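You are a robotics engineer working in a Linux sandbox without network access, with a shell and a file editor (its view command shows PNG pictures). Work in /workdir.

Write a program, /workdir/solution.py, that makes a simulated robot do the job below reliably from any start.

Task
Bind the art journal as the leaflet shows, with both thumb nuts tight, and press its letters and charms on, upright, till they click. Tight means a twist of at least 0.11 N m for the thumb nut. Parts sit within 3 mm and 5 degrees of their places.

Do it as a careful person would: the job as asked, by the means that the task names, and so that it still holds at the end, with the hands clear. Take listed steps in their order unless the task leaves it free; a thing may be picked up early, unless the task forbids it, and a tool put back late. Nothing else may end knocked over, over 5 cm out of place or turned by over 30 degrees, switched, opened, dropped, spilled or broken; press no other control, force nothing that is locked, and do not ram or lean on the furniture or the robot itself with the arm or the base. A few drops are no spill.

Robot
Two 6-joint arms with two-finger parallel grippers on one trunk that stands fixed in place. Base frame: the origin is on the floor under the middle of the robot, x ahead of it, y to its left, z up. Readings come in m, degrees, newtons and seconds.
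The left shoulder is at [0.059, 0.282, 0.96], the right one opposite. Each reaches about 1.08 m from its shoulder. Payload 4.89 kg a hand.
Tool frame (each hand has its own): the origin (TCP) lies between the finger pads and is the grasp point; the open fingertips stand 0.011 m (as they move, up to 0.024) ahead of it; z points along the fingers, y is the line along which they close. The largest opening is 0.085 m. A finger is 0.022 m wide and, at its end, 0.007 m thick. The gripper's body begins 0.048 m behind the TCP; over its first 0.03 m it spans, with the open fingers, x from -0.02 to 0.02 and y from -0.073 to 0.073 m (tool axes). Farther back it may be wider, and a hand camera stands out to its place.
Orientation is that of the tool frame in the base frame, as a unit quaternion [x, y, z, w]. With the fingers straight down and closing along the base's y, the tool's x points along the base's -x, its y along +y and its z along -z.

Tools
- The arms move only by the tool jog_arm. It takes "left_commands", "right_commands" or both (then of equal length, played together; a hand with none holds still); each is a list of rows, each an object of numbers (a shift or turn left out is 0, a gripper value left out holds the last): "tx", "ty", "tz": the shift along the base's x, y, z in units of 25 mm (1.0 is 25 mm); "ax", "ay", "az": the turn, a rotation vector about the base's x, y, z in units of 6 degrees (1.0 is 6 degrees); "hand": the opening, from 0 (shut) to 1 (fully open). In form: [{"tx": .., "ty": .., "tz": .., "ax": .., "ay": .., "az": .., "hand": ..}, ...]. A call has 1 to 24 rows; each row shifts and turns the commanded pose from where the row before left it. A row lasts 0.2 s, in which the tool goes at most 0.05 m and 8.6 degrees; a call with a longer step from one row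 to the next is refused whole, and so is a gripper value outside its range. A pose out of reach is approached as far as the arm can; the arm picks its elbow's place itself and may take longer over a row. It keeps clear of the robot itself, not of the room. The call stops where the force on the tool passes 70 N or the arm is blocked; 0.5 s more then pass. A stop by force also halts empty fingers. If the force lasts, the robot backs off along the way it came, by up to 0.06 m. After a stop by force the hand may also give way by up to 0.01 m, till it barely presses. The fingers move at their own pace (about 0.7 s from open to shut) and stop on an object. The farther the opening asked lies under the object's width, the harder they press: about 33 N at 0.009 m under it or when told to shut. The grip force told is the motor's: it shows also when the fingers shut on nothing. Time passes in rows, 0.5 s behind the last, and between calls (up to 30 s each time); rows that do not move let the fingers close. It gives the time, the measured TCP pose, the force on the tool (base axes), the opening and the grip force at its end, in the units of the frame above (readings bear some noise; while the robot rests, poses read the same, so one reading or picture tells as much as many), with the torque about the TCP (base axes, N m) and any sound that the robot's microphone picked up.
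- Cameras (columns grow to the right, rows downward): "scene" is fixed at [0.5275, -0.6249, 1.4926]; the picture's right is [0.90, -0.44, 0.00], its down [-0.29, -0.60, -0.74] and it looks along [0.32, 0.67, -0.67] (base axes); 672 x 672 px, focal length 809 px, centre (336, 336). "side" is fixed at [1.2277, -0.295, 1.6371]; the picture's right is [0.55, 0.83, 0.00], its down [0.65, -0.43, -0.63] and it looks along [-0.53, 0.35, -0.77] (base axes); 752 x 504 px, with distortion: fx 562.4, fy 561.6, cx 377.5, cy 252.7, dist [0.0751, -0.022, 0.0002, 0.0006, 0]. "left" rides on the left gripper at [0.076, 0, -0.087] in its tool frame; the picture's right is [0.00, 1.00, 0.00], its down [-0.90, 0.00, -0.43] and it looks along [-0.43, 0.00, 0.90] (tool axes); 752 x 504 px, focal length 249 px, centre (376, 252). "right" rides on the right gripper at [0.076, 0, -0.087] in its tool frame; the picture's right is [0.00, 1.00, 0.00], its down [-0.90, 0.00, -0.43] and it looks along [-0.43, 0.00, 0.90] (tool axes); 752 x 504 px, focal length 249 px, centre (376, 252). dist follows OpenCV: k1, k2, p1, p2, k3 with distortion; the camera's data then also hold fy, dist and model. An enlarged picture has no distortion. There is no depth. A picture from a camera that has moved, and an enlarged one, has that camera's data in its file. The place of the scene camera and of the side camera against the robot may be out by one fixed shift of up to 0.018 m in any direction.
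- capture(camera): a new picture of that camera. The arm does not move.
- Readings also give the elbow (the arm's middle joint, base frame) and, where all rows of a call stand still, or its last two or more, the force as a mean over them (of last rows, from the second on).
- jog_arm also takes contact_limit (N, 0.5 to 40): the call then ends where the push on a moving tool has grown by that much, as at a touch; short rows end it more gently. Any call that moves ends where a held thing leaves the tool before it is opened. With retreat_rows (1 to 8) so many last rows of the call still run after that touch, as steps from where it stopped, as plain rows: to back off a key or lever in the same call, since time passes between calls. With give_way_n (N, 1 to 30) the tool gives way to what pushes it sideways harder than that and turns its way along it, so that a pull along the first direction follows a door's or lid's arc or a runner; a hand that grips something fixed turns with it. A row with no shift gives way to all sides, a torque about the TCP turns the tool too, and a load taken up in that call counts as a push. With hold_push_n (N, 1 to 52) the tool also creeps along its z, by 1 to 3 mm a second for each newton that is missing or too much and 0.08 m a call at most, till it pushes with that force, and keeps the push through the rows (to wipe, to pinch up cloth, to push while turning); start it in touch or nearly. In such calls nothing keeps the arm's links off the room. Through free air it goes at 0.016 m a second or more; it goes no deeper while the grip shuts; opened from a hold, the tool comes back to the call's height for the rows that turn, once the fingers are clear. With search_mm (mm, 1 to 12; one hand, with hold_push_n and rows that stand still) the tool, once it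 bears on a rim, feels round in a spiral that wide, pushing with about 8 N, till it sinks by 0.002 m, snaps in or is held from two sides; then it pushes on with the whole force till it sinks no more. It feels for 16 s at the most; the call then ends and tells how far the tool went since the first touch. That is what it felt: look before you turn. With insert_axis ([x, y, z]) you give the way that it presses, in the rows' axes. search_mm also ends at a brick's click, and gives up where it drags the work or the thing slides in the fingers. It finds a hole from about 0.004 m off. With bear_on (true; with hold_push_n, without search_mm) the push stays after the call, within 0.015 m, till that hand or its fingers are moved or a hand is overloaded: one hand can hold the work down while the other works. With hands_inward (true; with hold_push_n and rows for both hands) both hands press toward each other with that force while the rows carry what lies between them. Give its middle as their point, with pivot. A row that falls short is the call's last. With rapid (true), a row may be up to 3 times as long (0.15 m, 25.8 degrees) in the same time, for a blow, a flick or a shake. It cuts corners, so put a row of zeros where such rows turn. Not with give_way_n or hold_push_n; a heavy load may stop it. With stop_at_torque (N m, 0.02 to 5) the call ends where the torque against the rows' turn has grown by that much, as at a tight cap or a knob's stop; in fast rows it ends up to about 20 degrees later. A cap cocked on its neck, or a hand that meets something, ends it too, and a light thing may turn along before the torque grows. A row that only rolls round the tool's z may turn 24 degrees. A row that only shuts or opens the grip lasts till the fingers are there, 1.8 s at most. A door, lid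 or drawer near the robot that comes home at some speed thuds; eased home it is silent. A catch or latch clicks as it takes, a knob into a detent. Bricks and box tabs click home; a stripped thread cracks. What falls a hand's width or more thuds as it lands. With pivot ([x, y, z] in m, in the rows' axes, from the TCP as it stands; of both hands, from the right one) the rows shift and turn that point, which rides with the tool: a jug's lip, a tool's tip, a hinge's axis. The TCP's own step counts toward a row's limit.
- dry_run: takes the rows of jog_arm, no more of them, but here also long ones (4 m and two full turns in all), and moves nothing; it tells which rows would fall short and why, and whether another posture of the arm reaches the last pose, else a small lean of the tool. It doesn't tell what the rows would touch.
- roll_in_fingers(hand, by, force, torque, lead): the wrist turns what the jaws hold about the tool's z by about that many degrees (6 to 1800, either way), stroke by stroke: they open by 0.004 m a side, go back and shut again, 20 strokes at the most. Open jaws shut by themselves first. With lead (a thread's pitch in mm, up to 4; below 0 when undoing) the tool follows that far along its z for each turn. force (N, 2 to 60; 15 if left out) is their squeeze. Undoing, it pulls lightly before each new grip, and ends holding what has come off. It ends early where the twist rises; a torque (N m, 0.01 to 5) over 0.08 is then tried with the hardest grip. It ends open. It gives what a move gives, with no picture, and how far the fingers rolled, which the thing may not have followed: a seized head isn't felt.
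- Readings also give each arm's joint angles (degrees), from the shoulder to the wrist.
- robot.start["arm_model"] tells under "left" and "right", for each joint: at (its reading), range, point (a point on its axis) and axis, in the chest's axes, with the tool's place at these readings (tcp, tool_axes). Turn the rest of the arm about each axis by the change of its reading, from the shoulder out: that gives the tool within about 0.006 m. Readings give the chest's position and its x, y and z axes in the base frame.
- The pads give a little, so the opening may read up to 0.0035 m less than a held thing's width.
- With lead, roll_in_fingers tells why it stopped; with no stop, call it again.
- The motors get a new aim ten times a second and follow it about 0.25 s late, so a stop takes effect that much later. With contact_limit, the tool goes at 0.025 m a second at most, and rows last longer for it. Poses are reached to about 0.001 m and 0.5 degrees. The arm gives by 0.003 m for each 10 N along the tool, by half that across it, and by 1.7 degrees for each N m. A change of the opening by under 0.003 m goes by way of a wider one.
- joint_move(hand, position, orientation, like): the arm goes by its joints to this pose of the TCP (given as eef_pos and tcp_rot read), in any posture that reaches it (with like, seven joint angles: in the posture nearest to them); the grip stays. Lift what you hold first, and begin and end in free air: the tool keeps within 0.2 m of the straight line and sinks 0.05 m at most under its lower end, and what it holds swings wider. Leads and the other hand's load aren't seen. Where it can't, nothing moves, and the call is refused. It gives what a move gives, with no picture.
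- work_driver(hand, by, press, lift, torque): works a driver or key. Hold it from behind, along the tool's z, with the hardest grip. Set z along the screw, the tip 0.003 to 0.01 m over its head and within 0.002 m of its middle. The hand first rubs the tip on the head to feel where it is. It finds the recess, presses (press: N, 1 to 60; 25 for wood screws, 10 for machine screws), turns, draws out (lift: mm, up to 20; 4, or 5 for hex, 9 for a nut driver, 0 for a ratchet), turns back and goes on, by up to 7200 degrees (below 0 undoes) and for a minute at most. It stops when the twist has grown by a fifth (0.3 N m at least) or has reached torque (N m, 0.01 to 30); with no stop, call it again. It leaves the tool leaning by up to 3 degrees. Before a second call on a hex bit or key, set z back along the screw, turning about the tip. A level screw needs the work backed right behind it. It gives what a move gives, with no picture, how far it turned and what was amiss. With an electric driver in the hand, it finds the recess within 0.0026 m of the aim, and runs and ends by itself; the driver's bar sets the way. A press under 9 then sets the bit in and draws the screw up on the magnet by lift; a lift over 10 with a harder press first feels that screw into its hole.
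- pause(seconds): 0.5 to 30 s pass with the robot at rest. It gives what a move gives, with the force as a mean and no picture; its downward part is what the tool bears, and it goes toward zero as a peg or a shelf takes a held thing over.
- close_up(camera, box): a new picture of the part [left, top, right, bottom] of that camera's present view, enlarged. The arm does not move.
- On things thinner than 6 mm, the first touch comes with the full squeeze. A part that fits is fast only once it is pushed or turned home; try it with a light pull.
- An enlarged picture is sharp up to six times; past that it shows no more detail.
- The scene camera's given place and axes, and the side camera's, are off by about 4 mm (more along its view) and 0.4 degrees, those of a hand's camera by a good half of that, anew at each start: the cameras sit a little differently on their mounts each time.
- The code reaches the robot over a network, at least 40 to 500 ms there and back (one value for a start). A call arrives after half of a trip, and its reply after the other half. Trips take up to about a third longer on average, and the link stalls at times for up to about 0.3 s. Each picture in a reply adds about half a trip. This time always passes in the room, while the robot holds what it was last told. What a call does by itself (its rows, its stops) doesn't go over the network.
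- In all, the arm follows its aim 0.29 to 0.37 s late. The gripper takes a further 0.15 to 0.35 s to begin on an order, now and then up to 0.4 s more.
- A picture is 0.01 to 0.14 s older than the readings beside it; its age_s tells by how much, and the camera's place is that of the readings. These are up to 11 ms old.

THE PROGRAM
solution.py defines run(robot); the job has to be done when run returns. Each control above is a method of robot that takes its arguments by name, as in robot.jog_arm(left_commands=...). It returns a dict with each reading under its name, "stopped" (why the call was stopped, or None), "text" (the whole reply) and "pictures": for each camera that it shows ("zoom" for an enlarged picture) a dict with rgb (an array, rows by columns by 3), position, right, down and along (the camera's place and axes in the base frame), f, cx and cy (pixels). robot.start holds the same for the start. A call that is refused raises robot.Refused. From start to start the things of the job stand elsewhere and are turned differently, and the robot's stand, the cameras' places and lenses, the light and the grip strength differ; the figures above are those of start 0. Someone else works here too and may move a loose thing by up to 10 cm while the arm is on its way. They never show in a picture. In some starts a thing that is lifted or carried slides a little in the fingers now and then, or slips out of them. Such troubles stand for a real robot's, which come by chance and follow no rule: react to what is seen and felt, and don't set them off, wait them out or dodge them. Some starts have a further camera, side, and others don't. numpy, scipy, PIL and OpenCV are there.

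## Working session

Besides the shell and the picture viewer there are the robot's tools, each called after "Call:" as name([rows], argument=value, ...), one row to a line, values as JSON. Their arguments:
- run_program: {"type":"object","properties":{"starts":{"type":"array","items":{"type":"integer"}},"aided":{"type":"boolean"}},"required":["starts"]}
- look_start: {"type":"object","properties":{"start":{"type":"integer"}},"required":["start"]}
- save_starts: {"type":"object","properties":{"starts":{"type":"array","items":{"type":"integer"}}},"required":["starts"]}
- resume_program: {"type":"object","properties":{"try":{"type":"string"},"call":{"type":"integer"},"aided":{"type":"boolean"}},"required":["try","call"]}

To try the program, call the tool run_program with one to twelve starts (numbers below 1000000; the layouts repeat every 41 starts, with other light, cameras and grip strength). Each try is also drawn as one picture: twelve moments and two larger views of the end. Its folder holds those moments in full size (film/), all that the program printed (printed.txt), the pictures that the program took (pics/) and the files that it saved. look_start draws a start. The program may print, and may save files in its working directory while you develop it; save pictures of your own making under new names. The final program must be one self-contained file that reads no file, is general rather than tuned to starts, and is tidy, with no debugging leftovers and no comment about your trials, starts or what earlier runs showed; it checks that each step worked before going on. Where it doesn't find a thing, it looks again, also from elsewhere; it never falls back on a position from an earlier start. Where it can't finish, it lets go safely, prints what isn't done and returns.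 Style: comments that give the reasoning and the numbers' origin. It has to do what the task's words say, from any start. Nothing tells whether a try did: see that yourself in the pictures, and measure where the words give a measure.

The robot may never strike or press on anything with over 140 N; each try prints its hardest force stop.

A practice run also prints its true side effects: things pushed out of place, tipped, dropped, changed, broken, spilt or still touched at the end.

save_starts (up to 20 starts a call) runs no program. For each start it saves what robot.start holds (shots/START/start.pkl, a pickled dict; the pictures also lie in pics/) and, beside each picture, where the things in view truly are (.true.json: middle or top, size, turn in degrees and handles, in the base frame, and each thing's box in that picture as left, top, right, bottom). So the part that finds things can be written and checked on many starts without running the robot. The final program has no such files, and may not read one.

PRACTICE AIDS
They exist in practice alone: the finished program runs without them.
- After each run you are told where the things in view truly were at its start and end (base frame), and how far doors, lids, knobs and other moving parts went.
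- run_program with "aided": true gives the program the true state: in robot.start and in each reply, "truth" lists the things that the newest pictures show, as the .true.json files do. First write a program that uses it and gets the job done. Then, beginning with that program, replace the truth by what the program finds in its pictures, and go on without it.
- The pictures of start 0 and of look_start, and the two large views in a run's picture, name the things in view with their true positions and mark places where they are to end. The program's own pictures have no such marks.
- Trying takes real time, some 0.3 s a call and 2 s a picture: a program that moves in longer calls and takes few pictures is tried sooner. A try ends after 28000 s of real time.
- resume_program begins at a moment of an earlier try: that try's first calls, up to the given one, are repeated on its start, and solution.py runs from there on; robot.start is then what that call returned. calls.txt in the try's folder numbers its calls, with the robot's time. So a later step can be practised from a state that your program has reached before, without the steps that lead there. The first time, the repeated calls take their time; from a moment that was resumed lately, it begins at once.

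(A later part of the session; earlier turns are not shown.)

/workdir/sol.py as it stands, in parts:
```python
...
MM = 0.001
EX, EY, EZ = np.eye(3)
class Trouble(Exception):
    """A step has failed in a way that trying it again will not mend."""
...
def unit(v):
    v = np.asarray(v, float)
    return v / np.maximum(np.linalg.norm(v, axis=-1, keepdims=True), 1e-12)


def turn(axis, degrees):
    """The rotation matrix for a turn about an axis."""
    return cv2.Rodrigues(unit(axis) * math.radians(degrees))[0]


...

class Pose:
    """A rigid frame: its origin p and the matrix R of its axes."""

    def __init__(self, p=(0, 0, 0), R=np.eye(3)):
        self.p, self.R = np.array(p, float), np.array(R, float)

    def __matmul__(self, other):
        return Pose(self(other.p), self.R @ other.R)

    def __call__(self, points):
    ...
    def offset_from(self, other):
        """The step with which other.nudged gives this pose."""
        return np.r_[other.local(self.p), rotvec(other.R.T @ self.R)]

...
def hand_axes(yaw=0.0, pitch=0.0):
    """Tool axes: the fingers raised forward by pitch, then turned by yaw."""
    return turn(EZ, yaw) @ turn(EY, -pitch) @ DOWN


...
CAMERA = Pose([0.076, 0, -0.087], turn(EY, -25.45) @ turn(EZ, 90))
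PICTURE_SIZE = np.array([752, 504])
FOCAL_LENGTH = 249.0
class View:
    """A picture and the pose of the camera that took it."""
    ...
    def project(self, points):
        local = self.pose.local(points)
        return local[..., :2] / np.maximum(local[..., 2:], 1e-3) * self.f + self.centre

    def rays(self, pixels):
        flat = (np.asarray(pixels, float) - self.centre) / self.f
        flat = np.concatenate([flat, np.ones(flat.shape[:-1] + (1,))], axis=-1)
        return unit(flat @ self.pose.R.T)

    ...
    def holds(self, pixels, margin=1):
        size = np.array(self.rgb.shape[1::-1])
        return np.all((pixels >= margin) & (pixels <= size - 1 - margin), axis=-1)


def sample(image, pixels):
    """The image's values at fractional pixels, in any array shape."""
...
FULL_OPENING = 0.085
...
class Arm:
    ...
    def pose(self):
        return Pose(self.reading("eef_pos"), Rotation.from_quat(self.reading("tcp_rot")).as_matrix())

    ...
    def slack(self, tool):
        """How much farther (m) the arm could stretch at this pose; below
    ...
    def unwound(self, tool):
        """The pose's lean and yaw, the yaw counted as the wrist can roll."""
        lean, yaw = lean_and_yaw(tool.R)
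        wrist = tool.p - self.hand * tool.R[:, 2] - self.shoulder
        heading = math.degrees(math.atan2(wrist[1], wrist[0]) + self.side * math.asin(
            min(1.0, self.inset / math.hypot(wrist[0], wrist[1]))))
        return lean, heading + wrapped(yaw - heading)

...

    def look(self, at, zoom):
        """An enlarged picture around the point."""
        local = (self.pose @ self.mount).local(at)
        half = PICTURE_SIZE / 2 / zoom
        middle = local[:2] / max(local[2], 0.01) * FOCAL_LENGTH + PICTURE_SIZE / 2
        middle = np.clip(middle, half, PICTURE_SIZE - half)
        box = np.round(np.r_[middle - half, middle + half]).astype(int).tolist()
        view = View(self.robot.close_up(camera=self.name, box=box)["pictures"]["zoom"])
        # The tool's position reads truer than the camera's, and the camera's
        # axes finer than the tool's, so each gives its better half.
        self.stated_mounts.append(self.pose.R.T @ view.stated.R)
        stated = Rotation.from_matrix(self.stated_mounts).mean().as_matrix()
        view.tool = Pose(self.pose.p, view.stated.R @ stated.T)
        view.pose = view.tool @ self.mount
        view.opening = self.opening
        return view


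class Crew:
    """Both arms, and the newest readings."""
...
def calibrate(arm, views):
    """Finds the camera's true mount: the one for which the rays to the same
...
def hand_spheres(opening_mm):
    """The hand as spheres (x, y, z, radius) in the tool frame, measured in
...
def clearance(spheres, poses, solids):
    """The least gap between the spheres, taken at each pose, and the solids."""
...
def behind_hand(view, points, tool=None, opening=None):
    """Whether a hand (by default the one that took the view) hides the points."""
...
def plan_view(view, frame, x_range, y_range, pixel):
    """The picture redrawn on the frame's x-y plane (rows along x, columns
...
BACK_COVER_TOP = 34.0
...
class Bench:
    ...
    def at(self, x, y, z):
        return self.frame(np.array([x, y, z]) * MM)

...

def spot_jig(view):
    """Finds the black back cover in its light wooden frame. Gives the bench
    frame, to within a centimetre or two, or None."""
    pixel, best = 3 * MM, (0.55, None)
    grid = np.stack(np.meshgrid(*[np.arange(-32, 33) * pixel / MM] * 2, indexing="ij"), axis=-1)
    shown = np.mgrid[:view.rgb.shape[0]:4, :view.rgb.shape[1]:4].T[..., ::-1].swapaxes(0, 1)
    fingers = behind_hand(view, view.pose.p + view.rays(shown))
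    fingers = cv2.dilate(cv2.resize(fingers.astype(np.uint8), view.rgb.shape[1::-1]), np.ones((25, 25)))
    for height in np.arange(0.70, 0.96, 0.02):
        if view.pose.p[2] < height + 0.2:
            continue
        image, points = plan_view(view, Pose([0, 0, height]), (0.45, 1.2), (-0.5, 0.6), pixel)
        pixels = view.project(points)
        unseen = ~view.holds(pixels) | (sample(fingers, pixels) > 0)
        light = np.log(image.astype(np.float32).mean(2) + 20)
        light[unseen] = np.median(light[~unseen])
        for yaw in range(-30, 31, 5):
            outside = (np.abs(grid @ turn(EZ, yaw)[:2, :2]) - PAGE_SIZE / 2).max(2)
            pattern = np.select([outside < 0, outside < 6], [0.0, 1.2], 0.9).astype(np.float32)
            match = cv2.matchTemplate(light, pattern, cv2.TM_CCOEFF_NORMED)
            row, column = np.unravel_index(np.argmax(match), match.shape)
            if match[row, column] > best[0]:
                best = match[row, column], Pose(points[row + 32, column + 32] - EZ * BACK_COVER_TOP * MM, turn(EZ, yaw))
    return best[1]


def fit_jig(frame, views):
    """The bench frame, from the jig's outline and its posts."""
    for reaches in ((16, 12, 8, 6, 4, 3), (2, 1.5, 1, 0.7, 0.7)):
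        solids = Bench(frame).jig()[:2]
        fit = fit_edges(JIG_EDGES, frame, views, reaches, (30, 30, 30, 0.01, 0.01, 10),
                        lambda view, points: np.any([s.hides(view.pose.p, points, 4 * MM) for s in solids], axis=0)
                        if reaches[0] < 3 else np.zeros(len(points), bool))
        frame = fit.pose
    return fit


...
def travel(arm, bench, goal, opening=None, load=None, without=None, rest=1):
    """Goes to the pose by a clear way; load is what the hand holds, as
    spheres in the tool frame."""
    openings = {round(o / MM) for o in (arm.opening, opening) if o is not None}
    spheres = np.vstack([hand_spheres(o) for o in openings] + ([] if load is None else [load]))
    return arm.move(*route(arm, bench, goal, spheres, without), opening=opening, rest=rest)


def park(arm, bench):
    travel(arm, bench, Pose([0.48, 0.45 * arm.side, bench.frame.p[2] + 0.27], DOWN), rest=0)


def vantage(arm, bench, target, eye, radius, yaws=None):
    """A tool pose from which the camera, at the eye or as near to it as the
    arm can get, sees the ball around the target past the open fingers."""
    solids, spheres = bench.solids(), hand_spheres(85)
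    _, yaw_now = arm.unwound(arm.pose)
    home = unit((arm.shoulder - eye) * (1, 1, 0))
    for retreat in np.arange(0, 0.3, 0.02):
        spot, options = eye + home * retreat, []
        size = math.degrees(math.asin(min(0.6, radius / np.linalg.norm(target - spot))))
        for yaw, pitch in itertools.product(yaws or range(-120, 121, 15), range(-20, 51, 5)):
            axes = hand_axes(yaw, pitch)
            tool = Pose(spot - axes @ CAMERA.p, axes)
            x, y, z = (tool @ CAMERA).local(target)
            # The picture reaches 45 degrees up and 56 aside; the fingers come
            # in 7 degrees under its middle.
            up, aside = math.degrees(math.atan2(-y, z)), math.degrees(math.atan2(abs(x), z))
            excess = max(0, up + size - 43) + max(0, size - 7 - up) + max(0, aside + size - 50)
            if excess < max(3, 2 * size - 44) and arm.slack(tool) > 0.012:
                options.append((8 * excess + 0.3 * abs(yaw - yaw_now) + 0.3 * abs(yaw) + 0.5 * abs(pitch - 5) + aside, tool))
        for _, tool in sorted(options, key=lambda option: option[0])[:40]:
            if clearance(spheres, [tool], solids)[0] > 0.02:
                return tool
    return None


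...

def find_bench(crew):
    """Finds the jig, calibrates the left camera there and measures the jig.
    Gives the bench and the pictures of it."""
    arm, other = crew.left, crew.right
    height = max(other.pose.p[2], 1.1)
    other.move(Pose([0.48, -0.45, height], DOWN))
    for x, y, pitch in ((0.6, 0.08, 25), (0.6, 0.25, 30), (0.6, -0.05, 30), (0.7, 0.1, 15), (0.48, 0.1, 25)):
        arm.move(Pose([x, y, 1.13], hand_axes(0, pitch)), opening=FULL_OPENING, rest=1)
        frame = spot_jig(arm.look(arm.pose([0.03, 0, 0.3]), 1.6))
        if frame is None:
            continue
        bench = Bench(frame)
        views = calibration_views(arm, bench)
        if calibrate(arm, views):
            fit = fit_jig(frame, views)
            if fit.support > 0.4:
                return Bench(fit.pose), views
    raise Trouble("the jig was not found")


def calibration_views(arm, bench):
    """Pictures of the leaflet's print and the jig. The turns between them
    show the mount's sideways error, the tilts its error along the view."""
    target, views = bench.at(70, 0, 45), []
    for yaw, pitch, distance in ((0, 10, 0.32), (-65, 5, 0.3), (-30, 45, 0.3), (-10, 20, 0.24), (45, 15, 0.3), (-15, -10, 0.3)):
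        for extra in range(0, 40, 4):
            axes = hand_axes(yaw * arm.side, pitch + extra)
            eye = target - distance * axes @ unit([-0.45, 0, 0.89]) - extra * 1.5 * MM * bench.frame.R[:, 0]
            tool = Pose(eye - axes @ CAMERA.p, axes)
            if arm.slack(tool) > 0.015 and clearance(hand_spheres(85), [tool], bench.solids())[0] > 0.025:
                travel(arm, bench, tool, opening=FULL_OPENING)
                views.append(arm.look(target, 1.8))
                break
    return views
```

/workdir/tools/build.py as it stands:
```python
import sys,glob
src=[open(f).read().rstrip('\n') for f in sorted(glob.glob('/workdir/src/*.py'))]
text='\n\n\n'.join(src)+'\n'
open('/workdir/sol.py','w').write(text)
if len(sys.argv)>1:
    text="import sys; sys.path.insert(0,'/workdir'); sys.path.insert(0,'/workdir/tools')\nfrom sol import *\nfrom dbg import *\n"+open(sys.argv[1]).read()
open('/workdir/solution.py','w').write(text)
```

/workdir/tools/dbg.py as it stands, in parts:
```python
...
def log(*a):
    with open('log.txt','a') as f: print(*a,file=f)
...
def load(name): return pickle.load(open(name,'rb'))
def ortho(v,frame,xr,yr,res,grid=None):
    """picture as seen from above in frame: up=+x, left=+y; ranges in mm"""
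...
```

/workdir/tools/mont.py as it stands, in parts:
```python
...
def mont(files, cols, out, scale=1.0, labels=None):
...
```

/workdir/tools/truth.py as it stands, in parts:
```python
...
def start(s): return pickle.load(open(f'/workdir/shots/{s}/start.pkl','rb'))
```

View /workdir/view/a.png

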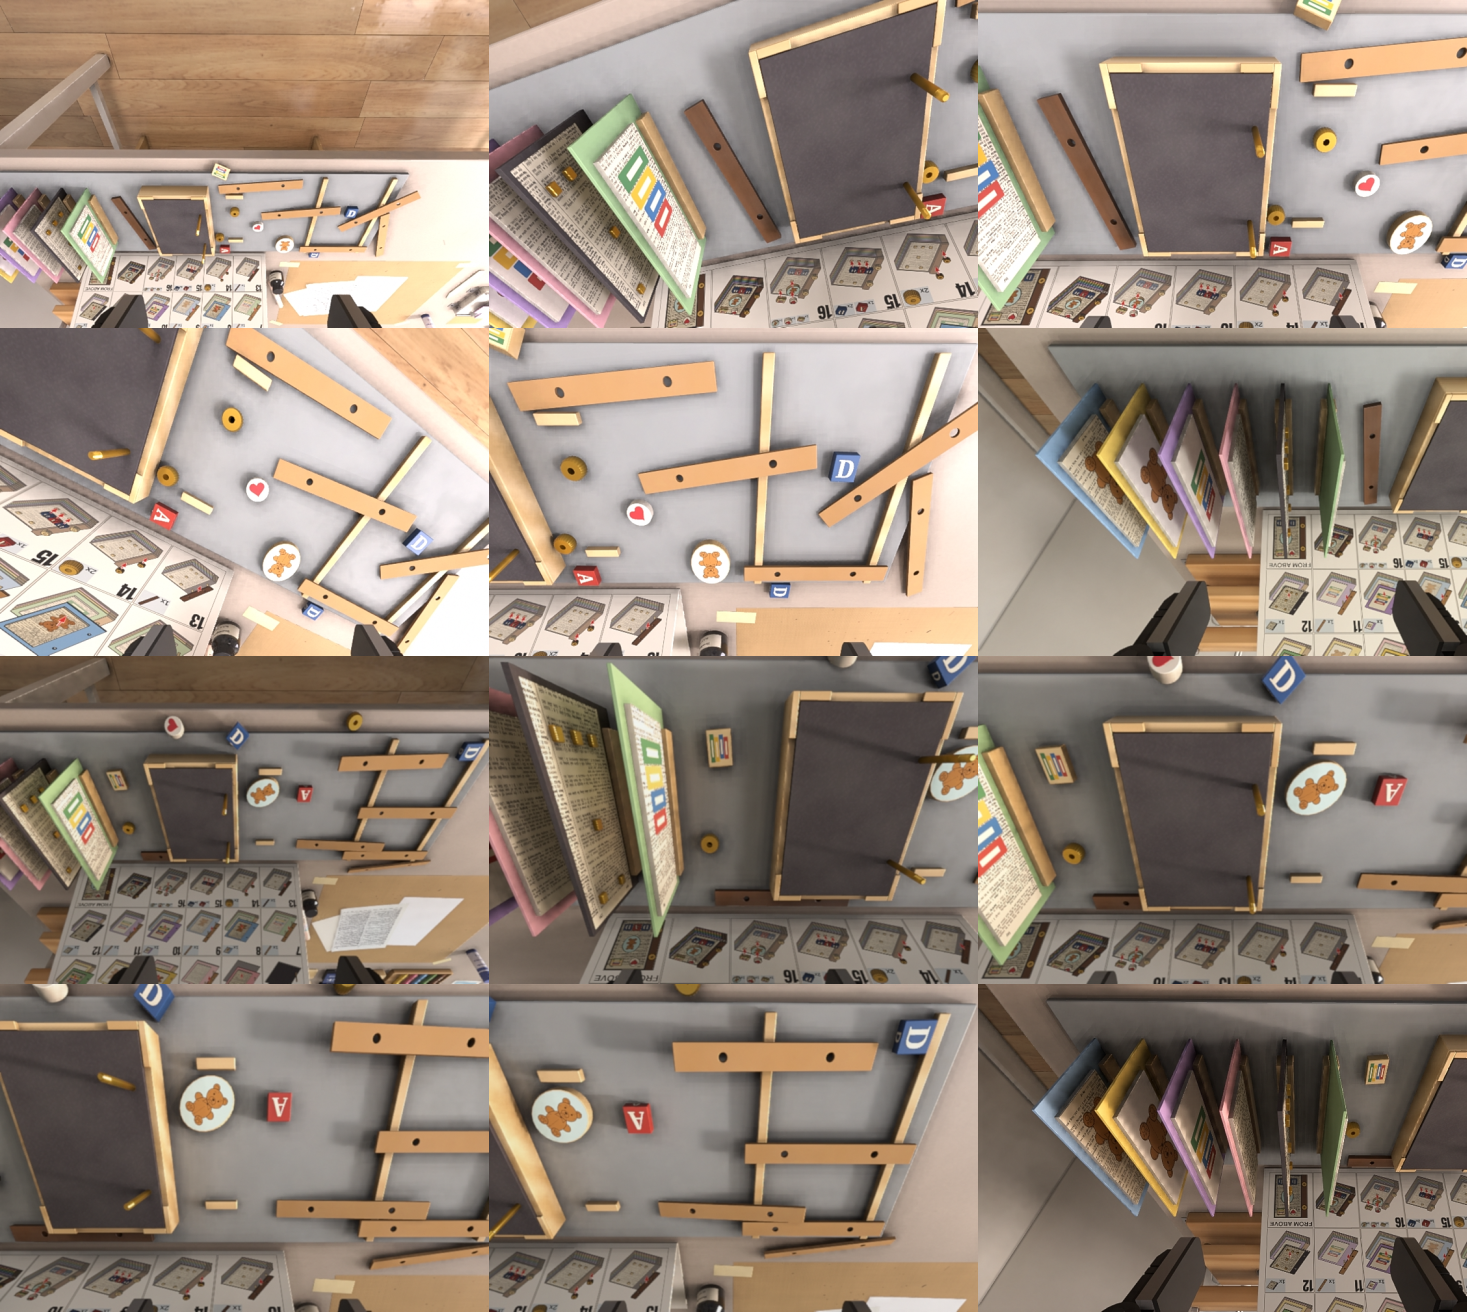

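```bash
cd /workdir; python3 - <<'E'
s=open('src/40_bench.py').read()
a=s.index('def spot_jig'); b=s.index('def fit_jig')
s=s[:a]+'''def spot_jig(view):
    """Finds the black back cover in its light wooden frame. Gives the bench
    frame, to within a centimetre or two, or None."""
    pixel = 2.5
    # Patches (x, y, length, width) that must be dark, and that must be light.
    dark = [(x, y, 40, 30) for x in (-48, 0, 48) for y in (-32, 0, 32)]
    light = [(x, y, 12, 50) for x in (-80, 80) for y in (-25, 25)]
    light += [(x, y, 70, 12) for x in (-35, 35) for y in (-59, 59)]
    shown = np.stack(np.meshgrid(*(np.arange(0, n, 4) for n in view.rgb.shape[1::-1])), axis=-1)
    fingers = behind_hand(view, view.pose.p + view.rays(shown)).astype(np.uint8)
    fingers = cv2.dilate(cv2.resize(fingers, view.rgb.shape[1::-1]), np.ones((25, 25)))
    best = (0.2, None)
    for height, yaw in itertools.product(np.arange(0.72, view.pose.p[2] - 0.22, 0.02), range(-24, 25, 6)):
        plane = Pose([view.pose.p[0] + 0.3, view.pose.p[1], height], turn(EZ, yaw))
        image, points = plan_view(view, plane, (-0.3, 0.35), (-0.4, 0.4), pixel * MM)
        pixels = view.project(points)
        level = np.log(image[..., 0].astype(np.float32) + 20)
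        level[~view.holds(pixels) | (sample(fingers, pixels) > 0)] = np.log(np.median(view.rgb) + 20)

        def means(patches):
            blurred = {size: cv2.blur(level, (round(size[1] / pixel), round(size[0] / pixel)))
                       for size in {patch[2:] for patch in patches}}
            return [np.roll(blurred[patch[2:]], (-round(patch[0] / pixel), -round(patch[1] / pixel)), (0, 1))
                    for patch in patches]

        match = np.min(means(light), axis=0) - np.max(means(dark), axis=0)
        spot = np.unravel_index(np.argmax(match), match.shape)
        if match[spot] > best[0]:
            best = match[spot], Pose(points[spot] - EZ * BACK_COVER_TOP * MM, plane.R)
    spot_jig.score = best[0]
    return best[1]


'''+s[b:]
open('src/40_bench.py','w').write(s)

s=open('src/20_arm.py').read()
a=s.index('    def look(self'); b=s.index('        view = View(self.robot.close_up')
s=s[:a]+'''    def look(self, points):
        """An enlarged picture that takes in the points."""
        local = (self.pose @ self.mount).local(points)
        pixels = local[:, :2] / np.maximum(local[:, 2:], 0.01) * FOCAL_LENGTH + PICTURE_SIZE / 2
        low, high = (np.clip(corner, 0, PICTURE_SIZE) for corner in (pixels.min(0), pixels.max(0)))
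        half = PICTURE_SIZE / 2 * np.clip(((high - low) / PICTURE_SIZE).max(), 1 / 6, 1 / 1.25)
        middle = np.clip((low + high) / 2, half, PICTURE_SIZE - half)
        box = np.round(np.r_[middle - half, middle + half]).astype(int).tolist()
'''+s[b:]
open('src/20_arm.py','w').write(s)

s=open('src/10_core.py').read()
s=s.replace('''class Pose:
''','''def ball(middle, radius):
    """Some points on a ball."""
    return middle + radius * unit([way for way in itertools.product((-1, 0, 1), repeat=3) if any(way)])


class Pose:
''',1)
open('src/10_core.py','w').write(s)

s=open('src/50_motion.py').read()
a=s.index('def vantage'); b=s.index('def find_bench')
s=s[:a]+'''def vantage(arm, bench, points, eye, yaws=range(-120, 121, 15)):
    """A tool pose from which the camera, at the eye or as near to it as the
    arm can get, sees the points past the open fingers."""
    solids, spheres = bench.solids(), hand_spheres(85)
    _, yaw_now = arm.unwound(arm.pose)
    home = unit((arm.shoulder - eye) * (1, 1, 0))
    options = []
    for retreat, yaw, pitch in itertools.product(np.arange(0, 0.26, 0.025), yaws, range(-25, 51, 5)):
        axes = hand_axes(yaw, pitch)
        tool = Pose(eye + home * retreat - axes @ CAMERA.p, axes)
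        x, y, z = (tool @ CAMERA).local(points).T
        # The picture reaches 45 degrees up and 56 aside; the fingers come in
        # 7 degrees under its middle.
        up, aside = np.degrees(np.arctan2(-y, z)), np.degrees(np.arctan2(np.abs(x), z))
        excess = max(0, up.max() - 43) + max(0, -7 - up.min()) + max(0, aside.max() - 53)
        options.append((5 * excess + 500 * retreat + 0.2 * abs(yaw - yaw_now) + 0.4 * abs(yaw)
                        + 0.4 * abs(pitch - 5) + 0.5 * aside.max(), tool))
    for _, tool in sorted(options, key=lambda option: option[0]):
        if arm.slack(tool) > 0.012 and clearance(spheres, [tool], solids)[0] > 0.02:
            return tool
    raise Trouble(f"the {arm.name} camera has no place to look from")


def view_from(arm, bench, points, eye, **options):
    """Takes a picture of the points from near the eye."""
    travel(arm, bench, vantage(arm, bench, points, eye, **options), opening=FULL_OPENING)
    return arm.look(points)


'''+s[b:]
s=s.replace("arm.look(arm.pose([0.03, 0, 0.3]), 1.6)","arm.look(ball(arm.pose([0.03, 0, 0.3]), 0.19))")
s=s.replace("arm.look(target, 1.8)","arm.look(ball(target, 0.48 * distance))")
open('src/50_motion.py','w').write(s)
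E
python3 tools/build.py
cat > /tmp/t.py <<'E'
import sys; sys.path[:0]=['/workdir','/workdir/tools']
from sol import *; from dbg import *; from truth import *
import time
for s in (0,18,21,22):
    V=load(f'runs/013_start{s}/V.pkl'); t=time.time()
    f=spot_jig(V['spot'][0]); print(s,(f.p-V['K'])*1000,f.yaw,spot_jig.score,time.time()-t)
E
python3 /tmp/t.py
```

```text
0 [-3.61 -3.33 -3.  ] 0.0 0.3658657 1.7162461280822754
18 [-1.3  -1.75 -3.  ] 0.0 0.3540287 1.6094090938568115Traceback (most recent call last):
  File "/tmp/t.py", line 6, in <module>
    f=spot_jig(V['spot'][0]); print(s,(f.p-V['K'])*1000,f.yaw,spot_jig.score,time.time()-t)
                                       ^^^
AttributeError: 'NoneType' object has no attribute 'p'
```

```bash
cd /workdir; sed -i 's/best = (0.2, None)/best = (-1, None)/' src/40_bench.py; python3 tools/build.py; python3 /tmp/t.py; cat > /tmp/t2.py <<'E'
import sys; sys.path[:0]=['/workdir','/workdir/tools']
from sol import *; from dbg import *; from mont import mont
ims=[]
for s in (0,18,21,22):
    V=load(f'runs/013_start{s}/V.pkl')
    ims.append(ortho(V['spot'][0],Pose(V['K']+[0,0,.034]),(-130,130),(-130,130),.8,20))
mont(ims,4,'view/a.png')
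E
python3 /tmp/t2.py
```

```text
0 [-3.61 -3.33 -3.  ] 0.0 0.3658657 1.703118085861206
18 [-1.3  -1.75 -3.  ] 0.0 0.3540287 1.481325626373291
21 [-9.4   5.59 17.  ] 0.0 0.15314007 1.300809621810913
22 [ 3.49  7.46 17.  ] 0.0 0.15508318 1.5676205158233643
```

View /workdir/view/a.png

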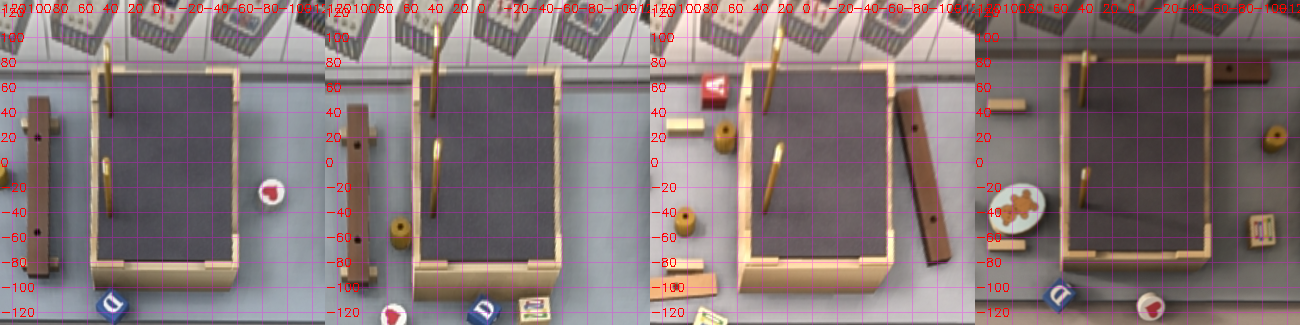

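```bash
cd /workdir; python3 - <<'E'
s=open('src/40_bench.py').read()
s=s.replace('''    dark = [(x, y, 40, 30) for x in (-48, 0, 48) for y in (-32, 0, 32)]
    light = [(x, y, 12, 50) for x in (-80, 80) for y in (-25, 25)]
    light += [(x, y, 70, 12) for x in (-35, 35) for y in (-59, 59)]''','''    dark = [(x, y, 40, 30) for x in (-48, 0, 48) for y in (-32, 0)] + [(0, 32, 130, 30)]
    light = [(x, y, 5, 50) for x in (-78, 78) for y in (-25, 25)]
    light += [(x, y, 70, 5) for x in (-35, 35) for y in (-57, 57)]''')
s=s.replace('''        def means(patches):
            blurred = {size: cv2.blur(level, (''','''        def means(image, patches):
            blurred = {size: cv2.blur(image, (''')
s=s.replace("np.min(means(light), axis=0) - np.max(means(dark), axis=0)","np.min(means(cv2.dilate(level, None), light), axis=0) - np.max(means(level, dark), axis=0)")
s=s.replace("best = (-1, None)","best = (0.15, None)")
open('src/40_bench.py','w').write(s)
E
python3 tools/build.py; python3 /tmp/t.py
cat >> tools/dbg.py <<'E'
def slim(o):
    if isinstance(o,dict): return {k:slim(v) for k,v in o.items()}
    if isinstance(o,(list,tuple)): return type(o)(slim(v) for v in o)
    if hasattr(o,'rgb'):
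        import copy
        o=copy.copy(o); o.__dict__={k:v for k,v in o.__dict__.items() if k in ('rgb','f','centre','stated','pose','tool','opening')}
    return o
def save(name,o): pickle.dump(slim(o),open(name,'wb'))
E
cat > exp/survey.py <<'E'
import sol,time
def run(robot):
    t0=time.time()
    c=Crew(robot); L,R=c.left,c.right; V={'spot':[]}
    g=[t for t in robot.start['truth'] if t['name'].startswith('green')][0]
    K=np.array([g['centre'][0],g['centre'][1]+.157,.789])
    real=sol.spot_jig
    def spy(v):
        V['spot'].append(v); f=real(v)
        log('spot',None if f is None else ((f.p-K)*1000,f.yaw),spy.score if hasattr(spy,'score') else '')
        return Pose(K) if f is None or np.linalg.norm(f.p-K)>.04 else f
    sol.spot_jig=spy
    bench,V['cal']=find_bench(c)
    log('bench',(bench.frame.p-K)*1000,bench.frame.yaw,len(V['cal']),L.mount.offset_from(CAMERA)*1000,c.readings['time_s'])
    V['frame']=bench.frame; V['K']=K; V['survey']=[]; V['close']=[]
    for x,y in ((-20,-100),(-120,20),(0,130),(-120,240),(0,350),(-120,460)):
        pts=np.array([bench.at(a,y+b,0) for a in (-145,140) for b in (-130,130)])
        V['survey'].append(view_from(L,bench,pts,bench.at(x,y,290),yaws=[-30,-15,0,15,30]))
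    # close pairs of some small things, placed by the truth
    small=[t for t in robot.start['truth'] if t['name'] in ('thumb nut','letter tile')]
    small=list({tuple(t['centre']):t for t in small}.values())
    for t in small[::2]:
        p=np.array(t['centre'])
        V['close'].append((t,[view_from(L,bench,ball(p,.045),p+np.array(o)) for o in ([-.03,.06,.17],[-.09,-.05,.16])]))
    z=robot.close_up(camera='left',box=[276,100,476,300])['pictures']['zoom']; log(z['rgb'].shape)
    park(L,bench)
    V['rcal']=calibration_views(R,bench)
    log('right',len(V['rcal']),calibrate(R,V['rcal']),R.mount.offset_from(CAMERA)*1000)
    f=fit_jig(bench.frame,V['rcal']); log('jig by right',(f.pose.p-K)*1000,f.pose.yaw,f.support)
    pts=np.array([bench.at(a,b,z) for a in (-80,80) for b in (-400,-140) for z in (20,110)])
    V['rack']=[view_from(R,bench,pts,bench.at(-200,y,280),yaws=[-30,-15,0,15,30]) for y in (-190,-340)]
    log('real',time.time()-t0,c.readings['time_s'],time.process_time())
    save('V.pkl',V)
E
python3 tools/build.py exp/survey.py
```

```text
0 [ 1.39 -0.83 -3.  ] 0.0 0.69649076 1.7644703388214111
18 [-23.8    5.75  17.  ] 0.0 0.6297188 1.5936229228973389
21 [-21.9    5.59  17.  ] 0.0 0.5590029 1.3214967250823975
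22 [ 8.49  2.46 -3.  ] 0.0 0.47913122 1.6444203853607178
```

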